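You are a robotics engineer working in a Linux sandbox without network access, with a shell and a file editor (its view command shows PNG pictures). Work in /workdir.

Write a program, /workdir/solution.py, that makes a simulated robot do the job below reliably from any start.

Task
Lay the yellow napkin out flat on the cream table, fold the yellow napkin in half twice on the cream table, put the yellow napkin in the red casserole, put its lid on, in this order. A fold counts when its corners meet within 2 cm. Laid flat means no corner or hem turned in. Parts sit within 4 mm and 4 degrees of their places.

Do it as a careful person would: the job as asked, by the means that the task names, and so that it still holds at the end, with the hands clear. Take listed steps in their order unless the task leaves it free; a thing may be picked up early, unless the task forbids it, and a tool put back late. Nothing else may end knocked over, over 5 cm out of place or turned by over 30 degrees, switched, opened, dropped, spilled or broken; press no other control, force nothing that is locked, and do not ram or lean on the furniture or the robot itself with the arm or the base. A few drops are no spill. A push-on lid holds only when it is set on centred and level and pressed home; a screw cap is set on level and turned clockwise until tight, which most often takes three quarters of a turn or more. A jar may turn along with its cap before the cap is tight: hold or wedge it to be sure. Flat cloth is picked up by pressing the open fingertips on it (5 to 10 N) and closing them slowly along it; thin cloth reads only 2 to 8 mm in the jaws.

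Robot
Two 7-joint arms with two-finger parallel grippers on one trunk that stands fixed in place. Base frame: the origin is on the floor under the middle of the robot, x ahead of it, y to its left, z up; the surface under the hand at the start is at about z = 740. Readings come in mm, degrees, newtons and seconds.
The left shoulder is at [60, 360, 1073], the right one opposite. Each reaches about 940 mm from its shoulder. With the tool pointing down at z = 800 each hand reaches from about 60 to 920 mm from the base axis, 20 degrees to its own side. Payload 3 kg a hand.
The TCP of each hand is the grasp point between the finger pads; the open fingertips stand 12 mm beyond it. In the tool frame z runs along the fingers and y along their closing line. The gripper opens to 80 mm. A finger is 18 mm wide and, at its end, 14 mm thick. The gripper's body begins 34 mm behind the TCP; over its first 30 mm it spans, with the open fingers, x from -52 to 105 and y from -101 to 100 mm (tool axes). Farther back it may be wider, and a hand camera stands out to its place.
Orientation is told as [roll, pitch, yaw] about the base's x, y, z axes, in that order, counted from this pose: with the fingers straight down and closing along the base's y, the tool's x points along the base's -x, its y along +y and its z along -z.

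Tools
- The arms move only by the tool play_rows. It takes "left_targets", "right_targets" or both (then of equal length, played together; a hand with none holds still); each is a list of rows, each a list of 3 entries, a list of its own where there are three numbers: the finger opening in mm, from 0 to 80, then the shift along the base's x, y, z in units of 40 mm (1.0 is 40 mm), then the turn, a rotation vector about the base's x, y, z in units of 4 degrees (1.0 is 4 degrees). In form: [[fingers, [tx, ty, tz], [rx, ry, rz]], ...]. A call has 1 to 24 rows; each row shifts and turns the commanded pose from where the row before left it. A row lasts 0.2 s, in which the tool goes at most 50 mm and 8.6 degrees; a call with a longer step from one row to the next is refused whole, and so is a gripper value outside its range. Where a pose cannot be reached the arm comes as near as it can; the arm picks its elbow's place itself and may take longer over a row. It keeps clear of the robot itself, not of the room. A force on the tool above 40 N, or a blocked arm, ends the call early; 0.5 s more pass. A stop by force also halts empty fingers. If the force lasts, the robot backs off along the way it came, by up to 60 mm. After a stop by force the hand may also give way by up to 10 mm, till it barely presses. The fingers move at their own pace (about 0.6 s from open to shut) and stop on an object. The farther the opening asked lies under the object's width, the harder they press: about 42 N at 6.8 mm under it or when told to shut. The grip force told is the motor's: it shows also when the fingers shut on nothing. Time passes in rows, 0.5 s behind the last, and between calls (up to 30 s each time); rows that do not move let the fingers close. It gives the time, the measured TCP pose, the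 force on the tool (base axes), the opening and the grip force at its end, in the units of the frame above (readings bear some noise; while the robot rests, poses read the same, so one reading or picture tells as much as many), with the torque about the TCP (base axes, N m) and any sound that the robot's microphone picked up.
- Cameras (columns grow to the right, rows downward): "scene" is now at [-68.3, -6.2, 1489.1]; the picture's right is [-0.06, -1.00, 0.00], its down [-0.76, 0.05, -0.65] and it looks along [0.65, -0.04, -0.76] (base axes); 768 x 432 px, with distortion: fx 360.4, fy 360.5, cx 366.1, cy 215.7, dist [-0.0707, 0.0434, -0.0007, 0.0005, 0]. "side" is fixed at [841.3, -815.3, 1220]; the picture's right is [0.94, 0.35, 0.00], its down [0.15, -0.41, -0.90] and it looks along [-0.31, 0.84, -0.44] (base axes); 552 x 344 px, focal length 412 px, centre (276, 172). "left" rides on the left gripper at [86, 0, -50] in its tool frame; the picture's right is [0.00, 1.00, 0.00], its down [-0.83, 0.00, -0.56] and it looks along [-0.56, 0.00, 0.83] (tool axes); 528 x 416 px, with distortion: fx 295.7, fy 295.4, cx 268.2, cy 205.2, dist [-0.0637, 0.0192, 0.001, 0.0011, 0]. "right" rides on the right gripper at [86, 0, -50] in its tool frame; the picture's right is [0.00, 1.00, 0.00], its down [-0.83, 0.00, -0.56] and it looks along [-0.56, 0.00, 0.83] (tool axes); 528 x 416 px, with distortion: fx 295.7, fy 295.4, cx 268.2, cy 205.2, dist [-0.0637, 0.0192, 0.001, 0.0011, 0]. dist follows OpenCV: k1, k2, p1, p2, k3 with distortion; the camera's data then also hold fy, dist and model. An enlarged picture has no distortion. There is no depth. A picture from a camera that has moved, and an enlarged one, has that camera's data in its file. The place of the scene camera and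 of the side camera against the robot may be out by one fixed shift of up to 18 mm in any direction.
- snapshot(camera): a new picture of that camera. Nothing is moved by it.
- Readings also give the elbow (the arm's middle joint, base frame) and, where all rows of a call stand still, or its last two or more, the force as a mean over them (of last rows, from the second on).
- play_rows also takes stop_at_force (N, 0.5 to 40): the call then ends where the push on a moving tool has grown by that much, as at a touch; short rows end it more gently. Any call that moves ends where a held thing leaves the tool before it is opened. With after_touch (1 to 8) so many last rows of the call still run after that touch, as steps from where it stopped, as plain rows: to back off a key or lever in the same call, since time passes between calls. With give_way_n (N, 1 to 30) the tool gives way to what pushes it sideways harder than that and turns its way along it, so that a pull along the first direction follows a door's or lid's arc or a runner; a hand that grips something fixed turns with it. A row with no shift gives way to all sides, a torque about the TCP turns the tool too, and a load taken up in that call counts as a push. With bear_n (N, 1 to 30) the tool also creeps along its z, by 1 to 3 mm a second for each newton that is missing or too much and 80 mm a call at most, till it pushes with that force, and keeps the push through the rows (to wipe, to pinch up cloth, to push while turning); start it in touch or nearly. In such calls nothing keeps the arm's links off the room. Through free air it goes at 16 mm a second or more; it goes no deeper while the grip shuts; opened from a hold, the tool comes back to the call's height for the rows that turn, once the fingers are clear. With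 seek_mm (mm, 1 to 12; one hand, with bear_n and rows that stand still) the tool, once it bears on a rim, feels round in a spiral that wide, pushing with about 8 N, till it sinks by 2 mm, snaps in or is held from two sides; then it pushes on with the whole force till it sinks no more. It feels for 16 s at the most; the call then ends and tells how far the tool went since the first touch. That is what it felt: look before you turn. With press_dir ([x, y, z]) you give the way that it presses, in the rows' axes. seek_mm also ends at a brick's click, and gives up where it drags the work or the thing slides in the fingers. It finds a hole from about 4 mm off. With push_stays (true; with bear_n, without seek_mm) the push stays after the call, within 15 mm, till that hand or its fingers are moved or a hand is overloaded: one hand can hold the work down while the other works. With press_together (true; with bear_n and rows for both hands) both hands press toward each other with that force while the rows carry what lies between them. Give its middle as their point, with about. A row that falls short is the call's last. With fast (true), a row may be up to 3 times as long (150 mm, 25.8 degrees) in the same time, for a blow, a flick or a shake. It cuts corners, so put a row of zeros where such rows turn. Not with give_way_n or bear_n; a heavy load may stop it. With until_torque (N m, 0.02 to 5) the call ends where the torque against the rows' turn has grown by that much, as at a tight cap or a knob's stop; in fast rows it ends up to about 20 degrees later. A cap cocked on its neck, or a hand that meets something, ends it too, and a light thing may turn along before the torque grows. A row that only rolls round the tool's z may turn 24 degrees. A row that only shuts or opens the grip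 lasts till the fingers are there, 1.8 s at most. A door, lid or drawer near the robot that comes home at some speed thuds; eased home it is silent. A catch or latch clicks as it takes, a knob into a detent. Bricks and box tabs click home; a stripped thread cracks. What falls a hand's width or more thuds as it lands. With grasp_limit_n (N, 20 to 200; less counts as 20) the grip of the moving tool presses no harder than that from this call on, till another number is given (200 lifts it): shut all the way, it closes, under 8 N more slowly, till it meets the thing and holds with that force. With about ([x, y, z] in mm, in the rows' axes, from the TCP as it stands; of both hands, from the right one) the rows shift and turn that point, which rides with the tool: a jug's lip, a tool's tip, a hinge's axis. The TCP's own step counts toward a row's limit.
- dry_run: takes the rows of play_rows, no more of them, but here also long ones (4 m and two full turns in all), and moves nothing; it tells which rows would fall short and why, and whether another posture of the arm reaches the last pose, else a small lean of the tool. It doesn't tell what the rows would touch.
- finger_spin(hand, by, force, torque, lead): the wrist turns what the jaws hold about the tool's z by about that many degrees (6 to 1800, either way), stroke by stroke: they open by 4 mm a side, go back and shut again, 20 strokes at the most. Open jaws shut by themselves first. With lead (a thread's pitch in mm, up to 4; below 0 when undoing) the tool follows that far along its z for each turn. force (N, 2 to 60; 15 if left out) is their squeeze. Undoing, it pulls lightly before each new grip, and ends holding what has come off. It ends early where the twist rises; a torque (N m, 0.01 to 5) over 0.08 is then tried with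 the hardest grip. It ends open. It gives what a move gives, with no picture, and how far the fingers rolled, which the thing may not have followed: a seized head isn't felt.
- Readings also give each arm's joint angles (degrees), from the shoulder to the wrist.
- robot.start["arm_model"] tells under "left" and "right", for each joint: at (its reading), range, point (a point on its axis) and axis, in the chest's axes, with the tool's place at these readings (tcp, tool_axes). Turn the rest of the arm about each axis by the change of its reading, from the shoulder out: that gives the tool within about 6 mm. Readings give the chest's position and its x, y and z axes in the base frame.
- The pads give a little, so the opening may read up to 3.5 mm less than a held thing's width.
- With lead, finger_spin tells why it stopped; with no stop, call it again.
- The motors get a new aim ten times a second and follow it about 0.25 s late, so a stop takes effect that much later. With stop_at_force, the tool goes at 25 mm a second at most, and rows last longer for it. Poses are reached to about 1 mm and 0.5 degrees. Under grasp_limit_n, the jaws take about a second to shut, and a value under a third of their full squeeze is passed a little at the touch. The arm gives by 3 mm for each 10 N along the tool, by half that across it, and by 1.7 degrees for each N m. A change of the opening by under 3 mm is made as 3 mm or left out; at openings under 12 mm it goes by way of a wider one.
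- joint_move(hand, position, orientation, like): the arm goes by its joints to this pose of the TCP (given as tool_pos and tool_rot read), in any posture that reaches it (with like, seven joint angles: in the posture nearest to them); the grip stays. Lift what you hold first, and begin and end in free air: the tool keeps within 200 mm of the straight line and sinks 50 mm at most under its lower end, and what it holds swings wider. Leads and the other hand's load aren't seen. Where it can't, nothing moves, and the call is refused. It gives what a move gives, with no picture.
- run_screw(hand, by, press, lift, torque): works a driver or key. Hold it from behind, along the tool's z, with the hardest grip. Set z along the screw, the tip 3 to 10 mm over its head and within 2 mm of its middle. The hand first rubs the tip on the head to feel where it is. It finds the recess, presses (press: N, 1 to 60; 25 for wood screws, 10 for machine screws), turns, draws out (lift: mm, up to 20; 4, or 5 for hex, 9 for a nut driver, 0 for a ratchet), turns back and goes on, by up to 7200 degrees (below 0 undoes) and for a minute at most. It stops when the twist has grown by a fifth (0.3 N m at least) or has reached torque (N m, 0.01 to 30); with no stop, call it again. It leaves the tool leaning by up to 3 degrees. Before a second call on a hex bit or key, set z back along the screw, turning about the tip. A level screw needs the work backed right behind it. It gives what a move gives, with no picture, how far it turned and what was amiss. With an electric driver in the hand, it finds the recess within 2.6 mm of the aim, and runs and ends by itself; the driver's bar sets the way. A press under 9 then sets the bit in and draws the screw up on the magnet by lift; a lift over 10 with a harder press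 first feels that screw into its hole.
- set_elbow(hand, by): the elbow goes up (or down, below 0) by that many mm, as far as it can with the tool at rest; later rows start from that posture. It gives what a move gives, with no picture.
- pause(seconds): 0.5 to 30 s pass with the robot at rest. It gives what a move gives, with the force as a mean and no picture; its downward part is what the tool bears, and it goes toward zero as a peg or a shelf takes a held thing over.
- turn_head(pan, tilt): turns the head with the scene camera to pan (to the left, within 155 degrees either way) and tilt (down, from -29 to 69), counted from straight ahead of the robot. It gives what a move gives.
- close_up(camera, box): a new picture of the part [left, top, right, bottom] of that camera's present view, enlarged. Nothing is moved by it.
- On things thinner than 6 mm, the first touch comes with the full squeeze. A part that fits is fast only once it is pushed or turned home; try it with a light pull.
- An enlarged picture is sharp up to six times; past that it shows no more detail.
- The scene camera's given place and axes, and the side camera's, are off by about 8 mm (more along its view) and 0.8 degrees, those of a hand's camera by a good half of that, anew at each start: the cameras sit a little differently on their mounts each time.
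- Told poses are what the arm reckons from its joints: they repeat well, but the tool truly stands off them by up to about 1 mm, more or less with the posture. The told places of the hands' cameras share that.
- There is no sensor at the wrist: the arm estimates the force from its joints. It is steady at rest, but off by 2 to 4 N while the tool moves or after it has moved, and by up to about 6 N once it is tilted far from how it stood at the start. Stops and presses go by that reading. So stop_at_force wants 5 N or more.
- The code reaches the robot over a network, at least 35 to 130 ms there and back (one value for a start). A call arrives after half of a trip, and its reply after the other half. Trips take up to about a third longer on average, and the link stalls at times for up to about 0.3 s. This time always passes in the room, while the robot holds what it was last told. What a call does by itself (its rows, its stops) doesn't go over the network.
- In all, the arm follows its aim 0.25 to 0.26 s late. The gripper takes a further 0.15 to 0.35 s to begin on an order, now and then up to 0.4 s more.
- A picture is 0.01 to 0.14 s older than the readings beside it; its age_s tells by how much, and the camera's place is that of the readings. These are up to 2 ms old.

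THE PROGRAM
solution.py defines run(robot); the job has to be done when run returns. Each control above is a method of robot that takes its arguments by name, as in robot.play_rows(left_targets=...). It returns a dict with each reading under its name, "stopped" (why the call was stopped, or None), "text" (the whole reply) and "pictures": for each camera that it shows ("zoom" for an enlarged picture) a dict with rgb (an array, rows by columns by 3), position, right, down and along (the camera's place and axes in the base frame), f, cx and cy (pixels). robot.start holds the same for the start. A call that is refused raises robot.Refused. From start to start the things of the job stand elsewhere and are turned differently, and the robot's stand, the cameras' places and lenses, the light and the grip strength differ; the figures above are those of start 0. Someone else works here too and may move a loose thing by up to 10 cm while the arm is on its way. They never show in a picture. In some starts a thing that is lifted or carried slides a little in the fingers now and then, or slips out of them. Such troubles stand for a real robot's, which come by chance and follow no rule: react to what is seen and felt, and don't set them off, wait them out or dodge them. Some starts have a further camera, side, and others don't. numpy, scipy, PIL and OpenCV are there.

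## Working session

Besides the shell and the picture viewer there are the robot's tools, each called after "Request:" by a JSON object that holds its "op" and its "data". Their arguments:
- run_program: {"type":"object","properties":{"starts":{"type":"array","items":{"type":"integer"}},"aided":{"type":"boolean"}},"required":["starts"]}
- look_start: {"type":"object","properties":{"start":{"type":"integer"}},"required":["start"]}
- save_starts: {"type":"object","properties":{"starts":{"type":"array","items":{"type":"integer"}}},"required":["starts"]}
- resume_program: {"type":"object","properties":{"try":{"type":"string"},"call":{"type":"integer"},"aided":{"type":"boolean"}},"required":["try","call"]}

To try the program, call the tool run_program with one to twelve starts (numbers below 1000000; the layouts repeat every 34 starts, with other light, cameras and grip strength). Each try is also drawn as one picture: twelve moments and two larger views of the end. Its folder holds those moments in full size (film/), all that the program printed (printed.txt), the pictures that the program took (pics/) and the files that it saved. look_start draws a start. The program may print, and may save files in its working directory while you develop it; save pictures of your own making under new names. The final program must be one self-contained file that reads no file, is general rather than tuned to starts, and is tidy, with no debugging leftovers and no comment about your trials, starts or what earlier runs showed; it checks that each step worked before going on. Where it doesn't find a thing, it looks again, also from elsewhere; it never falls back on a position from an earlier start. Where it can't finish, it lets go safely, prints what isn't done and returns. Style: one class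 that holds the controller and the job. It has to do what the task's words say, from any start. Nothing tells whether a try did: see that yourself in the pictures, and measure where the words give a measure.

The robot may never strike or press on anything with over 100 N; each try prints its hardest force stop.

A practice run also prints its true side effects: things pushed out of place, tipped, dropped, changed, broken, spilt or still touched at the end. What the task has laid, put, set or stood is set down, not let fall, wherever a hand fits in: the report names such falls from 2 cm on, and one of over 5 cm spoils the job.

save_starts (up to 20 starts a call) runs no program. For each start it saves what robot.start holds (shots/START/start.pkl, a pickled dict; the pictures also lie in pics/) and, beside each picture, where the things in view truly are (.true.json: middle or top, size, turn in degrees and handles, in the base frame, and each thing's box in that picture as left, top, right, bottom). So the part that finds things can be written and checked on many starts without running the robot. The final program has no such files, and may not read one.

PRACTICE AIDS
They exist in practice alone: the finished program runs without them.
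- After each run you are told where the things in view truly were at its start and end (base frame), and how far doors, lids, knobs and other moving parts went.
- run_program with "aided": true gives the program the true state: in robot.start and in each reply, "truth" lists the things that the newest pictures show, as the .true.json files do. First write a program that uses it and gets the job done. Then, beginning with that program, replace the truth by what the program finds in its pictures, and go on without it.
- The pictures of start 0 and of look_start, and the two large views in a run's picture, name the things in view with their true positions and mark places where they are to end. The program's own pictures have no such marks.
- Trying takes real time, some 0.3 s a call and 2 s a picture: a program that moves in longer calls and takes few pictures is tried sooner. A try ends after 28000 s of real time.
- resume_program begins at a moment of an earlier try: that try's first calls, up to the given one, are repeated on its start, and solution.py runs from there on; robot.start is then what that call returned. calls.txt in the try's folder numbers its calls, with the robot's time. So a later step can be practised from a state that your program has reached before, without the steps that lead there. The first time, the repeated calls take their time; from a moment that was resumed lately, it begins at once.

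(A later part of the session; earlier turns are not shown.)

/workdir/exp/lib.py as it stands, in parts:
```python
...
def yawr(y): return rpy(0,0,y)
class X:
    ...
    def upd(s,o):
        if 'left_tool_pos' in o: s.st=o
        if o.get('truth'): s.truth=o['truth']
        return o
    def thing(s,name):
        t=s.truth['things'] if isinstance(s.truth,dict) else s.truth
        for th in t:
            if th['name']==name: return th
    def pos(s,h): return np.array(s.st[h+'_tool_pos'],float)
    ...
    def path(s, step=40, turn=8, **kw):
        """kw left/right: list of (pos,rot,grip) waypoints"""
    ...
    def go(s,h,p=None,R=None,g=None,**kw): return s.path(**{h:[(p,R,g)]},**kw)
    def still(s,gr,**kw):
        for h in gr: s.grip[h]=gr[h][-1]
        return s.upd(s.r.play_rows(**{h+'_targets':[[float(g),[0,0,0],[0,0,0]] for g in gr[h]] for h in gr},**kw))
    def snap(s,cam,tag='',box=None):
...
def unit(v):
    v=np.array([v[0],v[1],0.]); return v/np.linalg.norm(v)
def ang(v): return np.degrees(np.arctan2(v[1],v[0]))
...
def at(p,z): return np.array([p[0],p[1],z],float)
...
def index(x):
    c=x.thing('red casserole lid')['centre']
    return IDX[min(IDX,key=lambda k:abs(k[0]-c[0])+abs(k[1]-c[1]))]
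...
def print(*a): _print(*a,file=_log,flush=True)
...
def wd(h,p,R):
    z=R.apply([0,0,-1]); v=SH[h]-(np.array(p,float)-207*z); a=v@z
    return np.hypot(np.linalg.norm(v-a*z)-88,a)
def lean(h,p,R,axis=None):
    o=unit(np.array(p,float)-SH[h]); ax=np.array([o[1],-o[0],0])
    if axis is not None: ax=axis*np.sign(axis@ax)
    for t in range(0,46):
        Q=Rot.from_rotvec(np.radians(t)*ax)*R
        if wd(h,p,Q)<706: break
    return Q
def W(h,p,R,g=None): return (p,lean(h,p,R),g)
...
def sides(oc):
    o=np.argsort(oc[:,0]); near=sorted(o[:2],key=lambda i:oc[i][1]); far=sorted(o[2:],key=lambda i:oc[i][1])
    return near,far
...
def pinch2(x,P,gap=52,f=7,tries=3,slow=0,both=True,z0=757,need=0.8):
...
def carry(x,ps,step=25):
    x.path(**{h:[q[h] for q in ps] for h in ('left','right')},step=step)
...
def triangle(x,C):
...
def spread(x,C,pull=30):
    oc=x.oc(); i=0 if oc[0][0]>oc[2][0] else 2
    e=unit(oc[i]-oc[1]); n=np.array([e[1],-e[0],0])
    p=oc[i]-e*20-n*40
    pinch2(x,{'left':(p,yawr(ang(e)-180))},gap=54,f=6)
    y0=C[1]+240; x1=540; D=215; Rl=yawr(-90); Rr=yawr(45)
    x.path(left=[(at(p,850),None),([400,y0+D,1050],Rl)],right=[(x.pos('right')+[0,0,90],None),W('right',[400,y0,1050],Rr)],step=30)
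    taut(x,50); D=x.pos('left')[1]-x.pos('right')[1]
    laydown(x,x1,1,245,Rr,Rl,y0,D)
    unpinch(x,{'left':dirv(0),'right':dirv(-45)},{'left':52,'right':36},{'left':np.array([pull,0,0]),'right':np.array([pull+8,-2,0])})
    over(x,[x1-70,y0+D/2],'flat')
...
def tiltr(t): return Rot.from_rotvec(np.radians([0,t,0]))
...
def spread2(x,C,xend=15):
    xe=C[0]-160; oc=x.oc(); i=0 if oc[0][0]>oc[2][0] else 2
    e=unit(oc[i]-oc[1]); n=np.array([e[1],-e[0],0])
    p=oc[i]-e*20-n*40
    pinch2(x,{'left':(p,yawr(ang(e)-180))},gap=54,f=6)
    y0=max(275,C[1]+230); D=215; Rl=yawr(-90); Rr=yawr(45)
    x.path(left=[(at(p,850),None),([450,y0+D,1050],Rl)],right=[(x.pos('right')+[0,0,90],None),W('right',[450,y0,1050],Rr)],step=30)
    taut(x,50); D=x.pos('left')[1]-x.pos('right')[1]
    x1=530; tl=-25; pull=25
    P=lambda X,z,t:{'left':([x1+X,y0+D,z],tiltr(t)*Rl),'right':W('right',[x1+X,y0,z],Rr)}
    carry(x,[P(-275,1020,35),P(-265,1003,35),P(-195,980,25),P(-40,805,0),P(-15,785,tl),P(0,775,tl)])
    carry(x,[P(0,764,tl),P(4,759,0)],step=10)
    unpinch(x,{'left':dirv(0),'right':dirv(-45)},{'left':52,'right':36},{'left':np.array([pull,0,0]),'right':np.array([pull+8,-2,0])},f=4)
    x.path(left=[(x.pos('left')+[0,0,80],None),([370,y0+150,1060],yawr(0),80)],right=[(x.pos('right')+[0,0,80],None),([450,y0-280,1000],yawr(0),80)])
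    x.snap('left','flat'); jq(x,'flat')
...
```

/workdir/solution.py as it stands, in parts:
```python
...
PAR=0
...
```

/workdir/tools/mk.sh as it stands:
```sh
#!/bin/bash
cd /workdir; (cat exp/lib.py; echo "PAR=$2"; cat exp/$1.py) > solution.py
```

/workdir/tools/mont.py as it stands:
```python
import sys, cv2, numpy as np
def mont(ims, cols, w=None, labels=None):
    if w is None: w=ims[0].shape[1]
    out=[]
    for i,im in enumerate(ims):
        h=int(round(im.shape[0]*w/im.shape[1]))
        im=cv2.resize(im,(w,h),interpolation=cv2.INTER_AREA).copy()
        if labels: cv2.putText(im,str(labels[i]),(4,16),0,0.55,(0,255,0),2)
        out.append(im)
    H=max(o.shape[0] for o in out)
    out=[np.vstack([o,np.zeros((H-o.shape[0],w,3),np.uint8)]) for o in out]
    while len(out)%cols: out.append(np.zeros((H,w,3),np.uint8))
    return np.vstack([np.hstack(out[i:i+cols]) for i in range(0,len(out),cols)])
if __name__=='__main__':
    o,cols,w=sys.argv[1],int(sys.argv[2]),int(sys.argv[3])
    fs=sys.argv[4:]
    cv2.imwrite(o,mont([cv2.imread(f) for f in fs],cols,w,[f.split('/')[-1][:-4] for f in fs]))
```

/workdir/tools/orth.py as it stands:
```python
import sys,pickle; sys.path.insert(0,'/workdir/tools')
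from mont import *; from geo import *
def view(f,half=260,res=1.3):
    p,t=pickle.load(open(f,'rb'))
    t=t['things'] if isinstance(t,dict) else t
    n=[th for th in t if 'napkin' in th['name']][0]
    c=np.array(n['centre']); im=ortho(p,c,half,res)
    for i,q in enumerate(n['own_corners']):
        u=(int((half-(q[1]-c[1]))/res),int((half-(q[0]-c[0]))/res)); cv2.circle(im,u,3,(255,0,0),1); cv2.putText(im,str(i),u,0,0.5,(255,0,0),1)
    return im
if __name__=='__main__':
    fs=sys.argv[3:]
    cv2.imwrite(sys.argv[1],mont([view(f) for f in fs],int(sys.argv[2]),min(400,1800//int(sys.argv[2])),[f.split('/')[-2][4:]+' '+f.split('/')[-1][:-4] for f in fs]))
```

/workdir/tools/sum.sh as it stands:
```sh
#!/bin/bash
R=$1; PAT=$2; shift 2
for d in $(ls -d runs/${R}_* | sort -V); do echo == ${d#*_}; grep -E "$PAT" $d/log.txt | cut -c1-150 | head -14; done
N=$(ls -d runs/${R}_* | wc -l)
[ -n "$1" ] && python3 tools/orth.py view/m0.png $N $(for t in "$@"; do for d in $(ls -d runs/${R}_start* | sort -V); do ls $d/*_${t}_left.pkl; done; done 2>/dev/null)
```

Request:
{"op": "resume_program", "data": {"try": "058_start2", "call": 23, "aided": true}}

```text
start 2: the program ran to its end; ended at 67 s after 19 calls; force stops 0; side effects: none; picture: runs/060_start2/film.png
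truly, at the start (base frame, mm): yellow napkin middle [682.0, -289.0, 746.0], its own corners [[610.0, -296.0, 741.0], [518.0, -404.0, 743.0], [688.0, -223.0, 748.0], [869.0, -205.0, 749.0]], 54% lying open; cream table top [647.0, 345.0, 740.0], turned -90.0 degrees; hot box top [415.0, -20.0, 748.0], turned -90.0 degrees; red casserole lid middle [730.0, 27.0, 763.0], turned 17.0 degrees; red casserole middle [415.0, -20.0, 775.0], turned -90.0 degrees
truly, at the end (base frame, mm): yellow napkin middle [474.0, 399.0, 742.0], its own corners [[319.0, 267.0, 741.0], [607.0, 252.0, 741.0], [615.0, 541.0, 741.0], [334.0, 539.0, 741.0]], 95% lying open; cream table top [647.0, 345.0, 740.0], turned -90.0 degrees; hot box top [415.0, -20.0, 748.0], turned -90.0 degrees; red casserole lid middle [730.0, 27.0, 763.0], turned 17.0 degrees; red casserole middle [415.0, -20.0, 775.0], turned -90.0 degrees
```

```bash
cd /workdir; tools/sum.sh 059 "snap|NOTE|STOP"; tools/sum.sh 060 "snap|NOTE|STOP"; python3 tools/mont.py view/m0.png 8 230 runs/059_start9/v*.png runs/060_start2/v*.png
```

```text
== start9
  snap 1 s left [[432, 268, 801], [463, 280, 1024], [442, 541, 1020], [454, 542, 817]] top 1054.0 open 0.17
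  snap 2 p0 left [[238, 271, 771], [269, 280, 994], [233, 540, 997], [266, 541, 790]] top 1024.0 open 0.17
  snap 3 p1 left [[265, 271, 754], [279, 280, 977], [243, 540, 980], [292, 546, 777]] top 1006.0 open 0.17
  snap 4 p2 left [[299, 269, 741], [350, 280, 953], [318, 540, 954], [338, 537, 747]] top 983.0 open 0.19
  snap 5 p3 left [[298, 273, 742], [425, 280, 869], [397, 540, 866], [378, 542, 741]] top 899.0 open 0.37
  snap 6 p4 left [[298, 273, 742], [505, 280, 779], [481, 540, 777], [377, 544, 741]] top 809.0 open 0.61
  snap 7 down left [[298, 273, 742], [553, 277, 741], [533, 530, 740], [375, 547, 741]] top 768.0 open 0.75
NOTE 66 right hand : row 9 (row 9: the arm is stretched; short by 3.0 mm and 0.0 degrees)
  snap 8 flat left [[308, 268, 742], [592, 247, 741], [557, 532, 741], [365, 550, 741]] top 766.0 open 0.86
== start2
  snap 1 s left [[433, 267, 798], [463, 280, 1022], [468, 545, 1032], [469, 546, 819]] top 1051.0 open 0.18
  snap 2 p0 left [[216, 269, 771], [269, 280, 993], [259, 545, 994], [240, 549, 790]] top 1022.0 open 0.23
  snap 3 p1 left [[237, 270, 752], [277, 281, 975], [268, 545, 977], [254, 550, 773]] top 1005.0 open 0.19
  snap 4 p2 left [[290, 273, 741], [347, 281, 953], [343, 547, 955], [380, 539, 753]] top 981.0 open 0.19
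  snap 5 p3 left [[294, 281, 745], [424, 281, 867], [423, 546, 871], [306, 523, 751]] top 896.0 open 0.41
  snap 6 p4 left [[289, 276, 741], [503, 280, 778], [507, 547, 784], [315, 523, 741]] top 806.0 open 0.66
  snap 7 down left [[291, 273, 741], [554, 276, 741], [550, 545, 741], [314, 523, 741]] top 768.0 open 0.82
NOTE 63 right hand : row 9 (row 9: the arm is stretched; short by 1.0 mm and 0.0 degrees)
  snap 8 flat left [[319, 267, 741], [607, 252, 741], [615, 541, 741], [334, 539, 741]] top 759.0 open 0.95
```

View /workdir/view/m0.png

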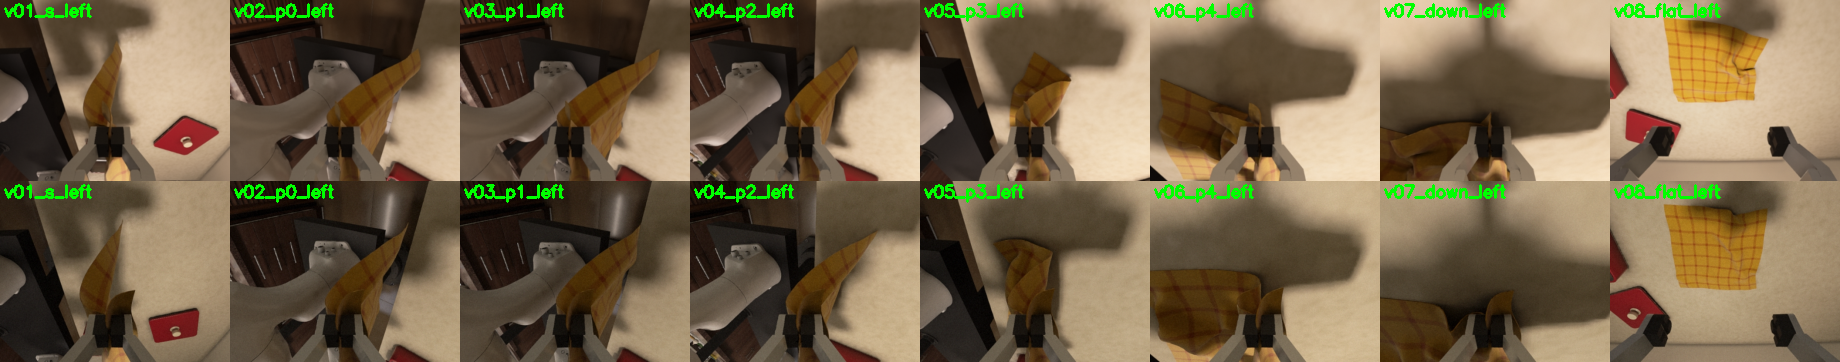

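```bash
cd /workdir; cat > exp/e33.py <<'EOF'
def run(robot):
    x=X(robot); x.snap('left','s'); h='left'
    for (d,side,g0,asym,f) in PAR:
        oc=x.oc(); near,far=sides(oc); K=oc[far[1]]; e=unit(K-oc[far[0]]); n=np.array([e[1],-e[0],0]); L0=np.linalg.norm(K-oc[near[1]])
        p=K-e*side-n*d; R=yawr(ang(e)-180)
        x.path(left=[(at(p,800),R,g0),(at(p,769),R),(at(p,757),R)]); x.still({h:[g0]*3},bear_n=f)
        G=list(range(g0-8,11,-8))+[0,0]; q=x.pos(h)
        if asym: o=x.path(left=[(q+n*(g0-g)/2,None,g) for g in G],bear_n=f)
        else: o=x.still({h:[0,0]},bear_n=f)
        st=bool(o['stopped']); q=x.pos(h)
        x.go(h,at(q-n*12,790),step=15); x.snap(h,'up'); k=x.oc()[far[1]]-x.pos(h); gap=x.st['left_finger_gap']
        x.go(h,at(q+n*0,761),step=15); x.path(left=[(None,None,30),(None,None,30),(x.pos(h)+n*12+[0,0,8],None,40),(x.pos(h)+n*20+[0,0,60],None)],step=15); x.snap(h,'e_'); oc=x.oc()
        print('RES',(d,side,g0,asym,f),'before',round(L0),'stop',st,'gap',gap,'corner n,z',round(k@n),round(k[2]),'after',round(np.linalg.norm(oc[far[1]]-oc[near[1]])),oc[far[1]][2],x.thing('yellow napkin')['top_z'])
EOF
tools/mk.sh e33 "[(30,20,44,0,6),(30,20,44,1,6),(26,20,36,0,6),(26,20,36,1,6),(32,20,52,1,6),(34,20,44,0,6),(22,20,36,1,6),(40,20,54,0,6)]"; grep -n snapshot runs/058_start0/calls.txt | head -3
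```

```text
8:8 13.7 s snapshot
15:15 31.2 s snapshot
36:36 71.4 s snapshot
```

Request:
{"op": "resume_program", "data": {"try": "019_start17", "call": 30, "aided": true}}

```text
start 17: the program ran to its end; ended at 144 s after 65 calls; force stops 0; side effects: none; picture: runs/061_start17/film.png
truly, at the start (base frame, mm): yellow napkin middle [605.0, -285.0, 746.0], its own corners [[531.0, -287.0, 741.0], [427.0, -379.0, 742.0], [619.0, -223.0, 742.0], [798.0, -218.0, 749.0]], 54% lying open; cream table top [647.0, 345.0, 740.0], turned -90.0 degrees; hot box top [415.0, -20.0, 748.0], turned -90.0 degrees; red casserole lid middle [733.0, 17.0, 763.0], turned -101.0 degrees; red casserole middle [415.0, -20.0, 775.0], turned -90.0 degrees
truly, at the end (base frame, mm): yellow napkin middle [630.0, 373.0, 742.0], its own corners [[429.0, 346.0, 742.0], [665.0, 179.0, 741.0], [803.0, 428.0, 741.0], [608.0, 573.0, 742.0]], 92% lying open; cream table top [647.0, 345.0, 740.0], turned -90.0 degrees; hot box top [415.0, -20.0, 748.0], turned -90.0 degrees; red casserole lid middle [733.0, 17.0, 763.0], turned -101.0 degrees; red casserole middle [415.0, -20.0, 775.0], turned -90.0 degrees
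```

```bash
cd /workdir; tools/sum.sh 061 "RES|NOTE|STOP"; python3 tools/mont.py view/m0.png 8 230 runs/061_*/v*up*.png runs/061_*/v*e_*.png
```

```text
== start17
RES (30, 20, 44, 0, 6) before 289 stop False gap 2.2 corner n,z 9 -28 after 281 741.0 756.0
RES (30, 20, 44, 1, 6) before 281 stop False gap 2.2 corner n,z 8 -28 after 277 741.0 757.0
RES (26, 20, 36, 0, 6) before 277 stop False gap 2.2 corner n,z 11 -28 after 278 741.0 756.0
RES (26, 20, 36, 1, 6) before 278 stop False gap 2.2 corner n,z 11 -28 after 279 741.0 756.0
RES (32, 20, 52, 1, 6) before 279 stop False gap 2.2 corner n,z 0 -13 after 265 741.0 757.0
RES (34, 20, 44, 0, 6) before 265 stop False gap 2.2 corner n,z 1 -29 after 266 741.0 759.0
RES (22, 20, 36, 1, 6) before 266 stop False gap 2.2 corner n,z 0 -13 after 266 741.0 758.0
RES (40, 20, 54, 0, 6) before 266 stop False gap 2.6 corner n,z 1 -30 after 243 741.0 759.0
```

View /workdir/view/m0.png

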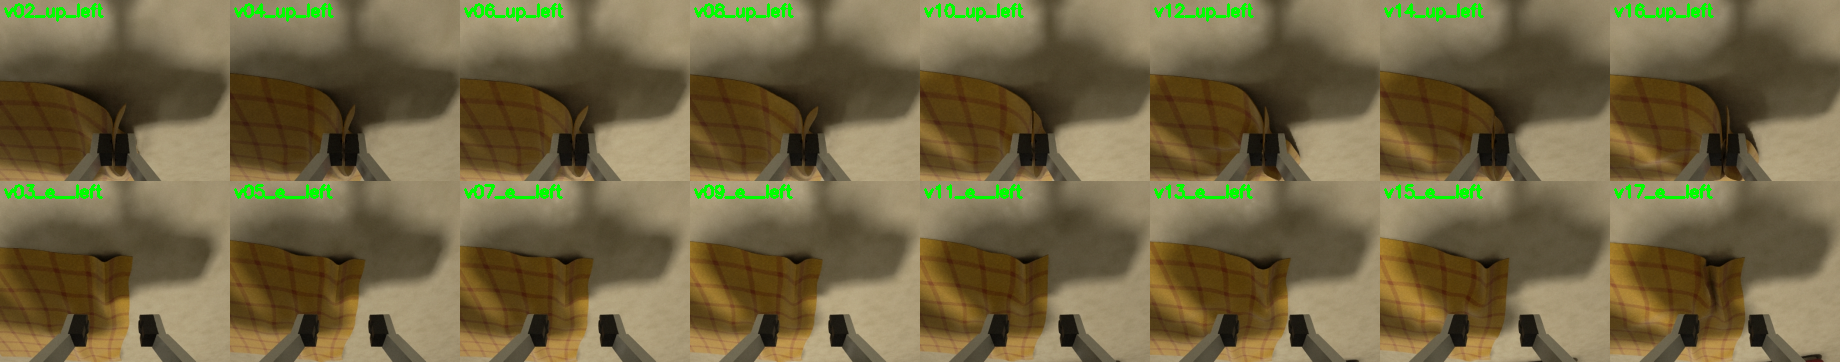

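```bash
cd /workdir; python3 - <<'EOF'
s=open('exp/lib.py').read()
s=s.replace("""    p=oc[i]-e*20-n*40
    pinch2(x,{'left':(p,yawr(ang(e)-180))},gap=54,f=6)
    y0=max(275""","""    p=oc[i]-e*20-n*30
    pinch2(x,{'left':(p,yawr(ang(e)-180))},gap=44,f=6)
    y0=max(275""")
a=s.index("    x1=530; tl=-25"); b=s.index("    carry(x,[P(0,764,tl)")
s=s[:a]+'''    x1=525; tl=-25; pull=25; E=xe-x1; x.snap('left','hang2'); oc=x.oc(); print('flap',(oc[i]-x.pos('left')).round(),'low',np.sort(oc[:,2])[:2],'D',round(D))
    P=lambda X,z,t:{'left':([x1+X,y0+D,z],tiltr(t)*Rl),'right':W('right',[x1+X,y0,z],tiltr(max(t,0)*.6)*Rr)}
    carry(x,[P(E-35,1050,45)]); x.upd(x.r.pause(seconds=0.5))
    carry(x,[P(E-35,900,45),P(E+40,890,35),P(-40,805,0),P(-15,785,tl),P(0,775,tl)])
'''+s[b:]
s=s.replace("{'left':52,'right':36},{'left':np.array([pull,0,0]),'right':np.array([pull+8,-2,0])},f=4)","{'left':44,'right':36},{'left':np.array([pull,0,0]),'right':np.array([pull,-4,0])},f=4)")
s=s.replace("if wd(h,p,Q)<706: break","if wd(h,p,Q)<700: break")
open('exp/lib.py','w').write(s)
EOF
cat > exp/e34.py <<'EOF'
def run(robot):
    x=X(robot); C=np.array(x.thing('red casserole')['centre'])
    try:
        triangle(x,C); spread2(x,C)
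    except Exception as e: print('EXC',repr(e))
EOF
tools/mk.sh e34 0
```

```text
(no output)
```

Request:
{"op": "run_program", "data": {"starts": [2,6,9,1,3,5,7,8,13,15,22,27], "aided": true}}

```text
start 2: the program ran to its end; ended at 67 s after 34 calls; force stops 0; side effects: none; picture: runs/062_start2/film.png
truly, at the start (base frame, mm): yellow napkin middle [682.0, -289.0, 746.0], its own corners [[610.0, -296.0, 741.0], [518.0, -404.0, 743.0], [688.0, -223.0, 748.0], [869.0, -205.0, 749.0]], 54% lying open; cream table top [647.0, 345.0, 740.0], turned -90.0 degrees; hot box top [415.0, -20.0, 748.0], turned -90.0 degrees; red casserole lid middle [730.0, 27.0, 763.0], turned 17.0 degrees; red casserole middle [415.0, -20.0, 775.0], turned -90.0 degrees
truly, at the end (base frame, mm): yellow napkin middle [459.0, 402.0, 741.0], its own corners [[304.0, 269.0, 741.0], [592.0, 249.0, 741.0], [612.0, 540.0, 741.0], [316.0, 555.0, 741.0]], 98% lying open; cream table top [647.0, 345.0, 740.0], turned -90.0 degrees; hot box top [415.0, -20.0, 748.0], turned -90.0 degrees; red casserole lid middle [730.0, 27.0, 763.0], turned 17.0 degrees; red casserole middle [415.0, -20.0, 775.0], turned -90.0 degrees

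start 6: the program ran to its end; ended at 77 s after 34 calls; force stops 0; side effects: none; picture: runs/062_start6/film.png
truly, at the start (base frame, mm): yellow napkin middle [674.0, -274.0, 746.0], its own corners [[599.0, -276.0, 741.0], [495.0, -367.0, 745.0], [691.0, -209.0, 753.0], [870.0, -220.0, 750.0]], 51% lying open; cream table top [647.0, 345.0, 740.0], turned -90.0 degrees; hot box top [415.0, -20.0, 748.0], turned -90.0 degrees; red casserole lid middle [753.0, 4.0, 763.0], turned -112.0 degrees; red casserole middle [415.0, -20.0, 775.0], turned -90.0 degrees
truly, at the end (base frame, mm): yellow napkin middle [463.0, 395.0, 741.0], its own corners [[312.0, 258.0, 741.0], [601.0, 244.0, 741.0], [615.0, 536.0, 741.0], [317.0, 545.0, 741.0]], 98% lying open; cream table top [647.0, 345.0, 740.0], turned -90.0 degrees; hot box top [415.0, -20.0, 748.0], turned -90.0 degrees; red casserole lid middle [753.0, 4.0, 763.0], turned -112.0 degrees; red casserole middle [415.0, -20.0, 775.0], turned -90.0 degrees

start 9: the program ran to its end; ended at 68 s after 33 calls; force stops 0; side effects: none; picture: runs/062_start9/film.png
truly, at the start (base frame, mm): yellow napkin middle [649.0, -285.0, 746.0], its own corners [[574.0, -272.0, 741.0], [458.0, -346.0, 743.0], [669.0, -223.0, 750.0], [851.0, -261.0, 750.0]], 53% lying open; cream table top [647.0, 345.0, 740.0], turned -90.0 degrees; hot box top [415.0, -20.0, 748.0], turned -90.0 degrees; red casserole lid middle [769.0, 87.0, 763.0], turned 63.0 degrees; red casserole middle [415.0, -20.0, 775.0], turned -90.0 degrees
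truly, at the end (base frame, mm): yellow napkin middle [462.0, 399.0, 741.0], its own corners [[308.0, 264.0, 742.0], [583.0, 250.0, 741.0], [615.0, 539.0, 741.0], [318.0, 551.0, 741.0]], 99% lying open; cream table top [647.0, 345.0, 740.0], turned -90.0 degrees; hot box top [415.0, -20.0, 748.0], turned -90.0 degrees; red casserole lid middle [769.0, 87.0, 763.0], turned 63.0 degrees; red casserole middle [415.0, -20.0, 775.0], turned -90.0 degrees

start 1: the program ran to its end; ended at 75 s after 38 calls; force stops 0; side effects: none; picture: runs/062_start1/film.png
truly, at the start (base frame, mm): yellow napkin middle [671.0, -247.0, 746.0], its own corners [[598.0, -236.0, 741.0], [480.0, -309.0, 743.0], [695.0, -187.0, 748.0], [873.0, -221.0, 750.0]], 53% lying open; cream table top [697.0, 395.0, 740.0], turned -90.0 degrees; hot box top [465.0, 30.0, 748.0], turned -90.0 degrees; red casserole lid middle [775.0, 61.0, 763.0], turned 111.0 degrees; red casserole middle [465.0, 30.0, 775.0], turned -90.0 degrees
truly, at the end (base frame, mm): yellow napkin middle [458.0, 402.0, 741.0], its own corners [[305.0, 270.0, 741.0], [592.0, 249.0, 741.0], [612.0, 541.0, 741.0], [317.0, 555.0, 746.0]], 98% lying open; cream table top [697.0, 395.0, 740.0], turned -90.0 degrees; hot box top [465.0, 30.0, 748.0], turned -90.0 degrees; red casserole lid middle [775.0, 61.0, 763.0], turned 111.0 degrees; red casserole middle [465.0, 30.0, 775.0], turned -90.0 degrees

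start 3: the program ran to its end; ended at 68 s after 33 calls; force stops 0; side effects: none; picture: runs/062_start3/film.png
truly, at the start (base frame, mm): yellow napkin middle [592.0, -320.0, 746.0], its own corners [[512.0, -321.0, 741.0], [416.0, -415.0, 743.0], [607.0, -256.0, 753.0], [785.0, -259.0, 754.0]], 53% lying open; cream table top [647.0, 295.0, 740.0], turned -90.0 degrees; hot box top [415.0, -70.0, 748.0], turned -90.0 degrees; red casserole lid middle [771.0, -47.0, 763.0], turned 113.0 degrees; red casserole middle [415.0, -70.0, 775.0], turned -90.0 degrees
truly, at the end (base frame, mm): yellow napkin middle [458.0, 389.0, 741.0], its own corners [[308.0, 249.0, 741.0], [598.0, 240.0, 741.0], [605.0, 530.0, 741.0], [311.0, 538.0, 741.0]], 100% lying open; cream table top [647.0, 295.0, 740.0], turned -90.0 degrees; hot box top [415.0, -70.0, 748.0], turned -90.0 degrees; red casserole lid middle [771.0, -47.0, 763.0], turned 113.0 degrees; red casserole middle [415.0, -70.0, 775.0], turned -90.0 degrees

start 5: the program ran to its end; ended at 67 s after 34 calls; force stops 0; side effects: none; picture: runs/062_start5/film.png
truly, at the start (base frame, mm): yellow napkin middle [658.0, -383.0, 745.0], its own corners [[579.0, -384.0, 741.0], [490.0, -491.0, 742.0], [665.0, -320.0, 743.0], [847.0, -307.0, 751.0]], 54% lying open; cream table top [648.0, 245.0, 740.0], turned -90.0 degrees; hot box top [415.0, -120.0, 748.0], turned -90.0 degrees; red casserole lid middle [789.0, -56.0, 763.0], turned 97.0 degrees; red casserole middle [415.0, -120.0, 775.0], turned -90.0 degrees
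truly, at the end (base frame, mm): yellow napkin middle [462.0, 394.0, 741.0], its own corners [[311.0, 258.0, 741.0], [600.0, 245.0, 741.0], [614.0, 536.0, 741.0], [316.0, 544.0, 741.0]], 99% lying open; cream table top [648.0, 245.0, 740.0], turned -90.0 degrees; hot box top [415.0, -120.0, 748.0], turned -90.0 degrees; red casserole lid middle [789.0, -56.0, 763.0], turned 97.0 degrees; red casserole middle [415.0, -120.0, 775.0], turned -90.0 degrees

start 7: the program ran to its end; ended at 72 s after 34 calls; force stops 0; side effects: none; picture: runs/062_start7/film.png
truly, at the start (base frame, mm): yellow napkin middle [650.0, -396.0, 746.0], its own corners [[585.0, -403.0, 741.0], [476.0, -499.0, 741.0], [655.0, -334.0, 742.0], [842.0, -322.0, 748.0]], 56% lying open; cream table top [647.0, 245.0, 740.0], turned -90.0 degrees; hot box top [415.0, -120.0, 748.0], turned -90.0 degrees; red casserole lid middle [786.0, -94.0, 763.0], turned 161.0 degrees; red casserole middle [415.0, -120.0, 775.0], turned -90.0 degrees
truly, at the end (base frame, mm): yellow napkin middle [465.0, 397.0, 741.0], its own corners [[308.0, 261.0, 741.0], [600.0, 240.0, 741.0], [617.0, 536.0, 741.0], [324.0, 550.0, 749.0]], 98% lying open; cream table top [647.0, 245.0, 740.0], turned -90.0 degrees; hot box top [415.0, -120.0, 748.0], turned -90.0 degrees; red casserole lid middle [786.0, -94.0, 763.0], turned 161.0 degrees; red casserole middle [415.0, -120.0, 775.0], turned -90.0 degrees

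start 8: the program ran to its end; ended at 74 s after 34 calls; force stops 0; side effects: none; picture: runs/062_start8/film.png
truly, at the start (base frame, mm): yellow napkin middle [687.0, -239.0, 746.0], its own corners [[611.0, -233.0, 741.0], [502.0, -316.0, 742.0], [705.0, -179.0, 743.0], [886.0, -194.0, 750.0]], 54% lying open; cream table top [647.0, 395.0, 740.0], turned -90.0 degrees; hot box top [415.0, 30.0, 748.0], turned -90.0 degrees; red casserole lid middle [722.0, 110.0, 763.0], turned -121.0 degrees; red casserole middle [415.0, 30.0, 775.0], turned -90.0 degrees
truly, at the end (base frame, mm): yellow napkin middle [462.0, 393.0, 741.0], its own corners [[309.0, 259.0, 741.0], [597.0, 239.0, 741.0], [613.0, 531.0, 741.0], [319.0, 547.0, 741.0]], 98% lying open; cream table top [647.0, 395.0, 740.0], turned -90.0 degrees; hot box top [415.0, 30.0, 748.0], turned -90.0 degrees; red casserole lid middle [722.0, 110.0, 763.0], turned -121.0 degrees; red casserole middle [415.0, 30.0, 775.0], turned -90.0 degrees

start 13: the program ran to its end; ended at 68 s after 33 calls; force stops 0; side effects: none; picture: runs/062_start13/film.png
truly, at the start (base frame, mm): yellow napkin middle [736.0, -316.0, 745.0], its own corners [[659.0, -308.0, 741.0], [557.0, -409.0, 744.0], [755.0, -250.0, 747.0], [933.0, -260.0, 750.0]], 54% lying open; cream table top [697.0, 295.0, 740.0], turned -90.0 degrees; hot box top [465.0, -70.0, 748.0], turned -90.0 degrees; red casserole lid middle [763.0, -71.0, 763.0], turned -83.0 degrees; red casserole middle [465.0, -70.0, 775.0], turned -90.0 degrees
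truly, at the end (base frame, mm): yellow napkin middle [458.0, 389.0, 741.0], its own corners [[309.0, 250.0, 741.0], [598.0, 242.0, 741.0], [606.0, 531.0, 741.0], [311.0, 538.0, 741.0]], 100% lying open; cream table top [697.0, 295.0, 740.0], turned -90.0 degrees; hot box top [465.0, -70.0, 748.0], turned -90.0 degrees; red casserole lid middle [763.0, -71.0, 763.0], turned -83.0 degrees; red casserole middle [465.0, -70.0, 775.0], turned -90.0 degrees

start 15: the program ran to its end; ended at 70 s after 34 calls; force stops 0; side effects: none; picture: runs/062_start15/film.png
truly, at the start (base frame, mm): yellow napkin middle [643.0, -280.0, 746.0], its own corners [[568.0, -278.0, 741.0], [465.0, -371.0, 741.0], [653.0, -218.0, 743.0], [839.0, -221.0, 750.0]], 54% lying open; cream table top [647.0, 345.0, 740.0], turned -90.0 degrees; hot box top [415.0, -20.0, 748.0], turned -90.0 degrees; red casserole lid middle [795.0, 36.0, 763.0], turned -127.0 degrees; red casserole middle [415.0, -20.0, 775.0], turned -90.0 degrees
truly, at the end (base frame, mm): yellow napkin middle [464.0, 398.0, 741.0], its own corners [[305.0, 268.0, 741.0], [596.0, 243.0, 741.0], [603.0, 531.0, 741.0], [340.0, 559.0, 752.0]], 97% lying open; cream table top [647.0, 345.0, 740.0], turned -90.0 degrees; hot box top [415.0, -20.0, 748.0], turned -90.0 degrees; red casserole lid middle [795.0, 36.0, 763.0], turned -127.0 degrees; red casserole middle [415.0, -20.0, 775.0], turned -90.0 degrees

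start 22: the program ran to its end; ended at 77 s after 38 calls; force stops 0; side effects: none; picture: runs/062_start22/film.png
truly, at the start (base frame, mm): yellow napkin middle [732.0, -226.0, 746.0], its own corners [[667.0, -249.0, 741.0], [575.0, -351.0, 742.0], [735.0, -163.0, 743.0], [906.0, -119.0, 749.0]], 55% lying open; cream table top [697.0, 395.0, 740.0], turned -90.0 degrees; hot box top [465.0, 30.0, 748.0], turned -90.0 degrees; red casserole lid middle [819.0, 113.0, 763.0], turned 107.0 degrees; red casserole middle [465.0, 30.0, 775.0], turned -90.0 degrees
truly, at the end (base frame, mm): yellow napkin middle [458.0, 391.0, 741.0], its own corners [[305.0, 252.0, 741.0], [598.0, 243.0, 741.0], [606.0, 533.0, 741.0], [314.0, 537.0, 756.0]], 99% lying open; cream table top [697.0, 395.0, 740.0], turned -90.0 degrees; hot box top [465.0, 30.0, 748.0], turned -90.0 degrees; red casserole lid middle [819.0, 113.0, 763.0], turned 107.0 degrees; red casserole middle [465.0, 30.0, 775.0], turned -90.0 degrees

start 27: the program ran to its end; ended at 68 s after 33 calls; force stops 0; side effects: none; picture: runs/062_start27/film.png
truly, at the start (base frame, mm): yellow napkin middle [718.0, -346.0, 746.0], its own corners [[643.0, -335.0, 741.0], [536.0, -429.0, 741.0], [720.0, -280.0, 744.0], [919.0, -304.0, 750.0]], 52% lying open; cream table top [697.0, 295.0, 740.0], turned -90.0 degrees; hot box top [465.0, -70.0, 748.0], turned -90.0 degrees; red casserole lid middle [784.0, -72.0, 763.0], turned -146.0 degrees; red casserole middle [465.0, -70.0, 775.0], turned -90.0 degrees
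truly, at the end (base frame, mm): yellow napkin middle [460.0, 396.0, 741.0], its own corners [[307.0, 261.0, 741.0], [596.0, 241.0, 741.0], [613.0, 537.0, 741.0], [315.0, 548.0, 741.0]], 100% lying open; cream table top [697.0, 295.0, 740.0], turned -90.0 degrees; hot box top [465.0, -70.0, 748.0], turned -90.0 degrees; red casserole lid middle [784.0, -72.0, 763.0], turned -146.0 degrees; red casserole middle [465.0, -70.0, 775.0], turned -90.0 degrees
```

```bash
cd /workdir; tools/sum.sh 062 "flat left|EXC|STOP|NOTE|^flap"; python3 tools/orth.py view/m0.png 6 $(for t in tri flat; do for d in $(ls -d runs/062_start* | sort -V); do ls $d/*_${t}_left.pkl | tail -1; done; done 2>/dev/null)
```

```text
== start1
flap [  6.  21. -31.] low [797. 807.] D 246
  snap 4 flat left [[305, 270, 741], [592, 249, 741], [612, 541, 741], [317, 555, 746]] top 747.0 open 0.98
== start2
flap [ 10.  22. -29.] low [794. 799.] D 244
  snap 4 flat left [[304, 269, 741], [592, 249, 741], [612, 540, 741], [316, 555, 741]] top 746.0 open 0.98
== start3
flap [  9.  23. -28.] low [794. 799.] D 244
  snap 4 flat left [[308, 249, 741], [598, 240, 741], [605, 530, 741], [311, 538, 741]] top 748.0 open 1.0
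== start5
flap [ 10.  23. -29.] low [793. 800.] D 243
  snap 4 flat left [[311, 258, 741], [600, 245, 741], [614, 536, 741], [316, 544, 741]] top 745.0 open 0.99
== start6
flap [  8.  21. -27.] low [794. 800.] D 246
  snap 4 flat left [[312, 258, 741], [601, 244, 741], [615, 536, 741], [317, 545, 741]] top 745.0 open 0.98
== start7
flap [  8.  24. -28.] low [796. 798.] D 245
  snap 4 flat left [[308, 261, 741], [600, 240, 741], [617, 536, 741], [324, 550, 749]] top 749.0 open 0.98
== start8
flap [ 11.  22. -29.] low [793. 800.] D 242
  snap 4 flat left [[309, 259, 741], [597, 239, 741], [613, 531, 741], [319, 547, 741]] top 749.0 open 0.98
== start9
flap [ 11.  20. -28.] low [796. 800.] D 246
  snap 4 flat left [[308, 264, 742], [583, 250, 741], [615, 539, 741], [318, 551, 741]] top 751.0 open 0.99
== start13
flap [ 10.  23. -28.] low [795. 801.] D 243
  snap 4 flat left [[309, 250, 741], [598, 242, 741], [606, 531, 741], [311, 538, 741]] top 748.0 open 1.0
== start15
flap [  1.  21. -14.] low [805. 807.] D 248
  snap 4 flat left [[305, 268, 741], [596, 243, 741], [603, 531, 741], [340, 559, 752]] top 756.0 open 0.97
== start22
flap [ 10.  19. -30.] low [797. 797.] D 248
  snap 4 flat left [[305, 252, 741], [598, 243, 741], [606, 533, 741], [314, 537, 756]] top 756.0 open 0.99
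== start27
flap [  4.  22. -30.] low [795. 811.] D 244
  snap 4 flat left [[307, 261, 741], [596, 241, 741], [613, 537, 741], [315, 548, 741]] top 746.0 open 1.0
```

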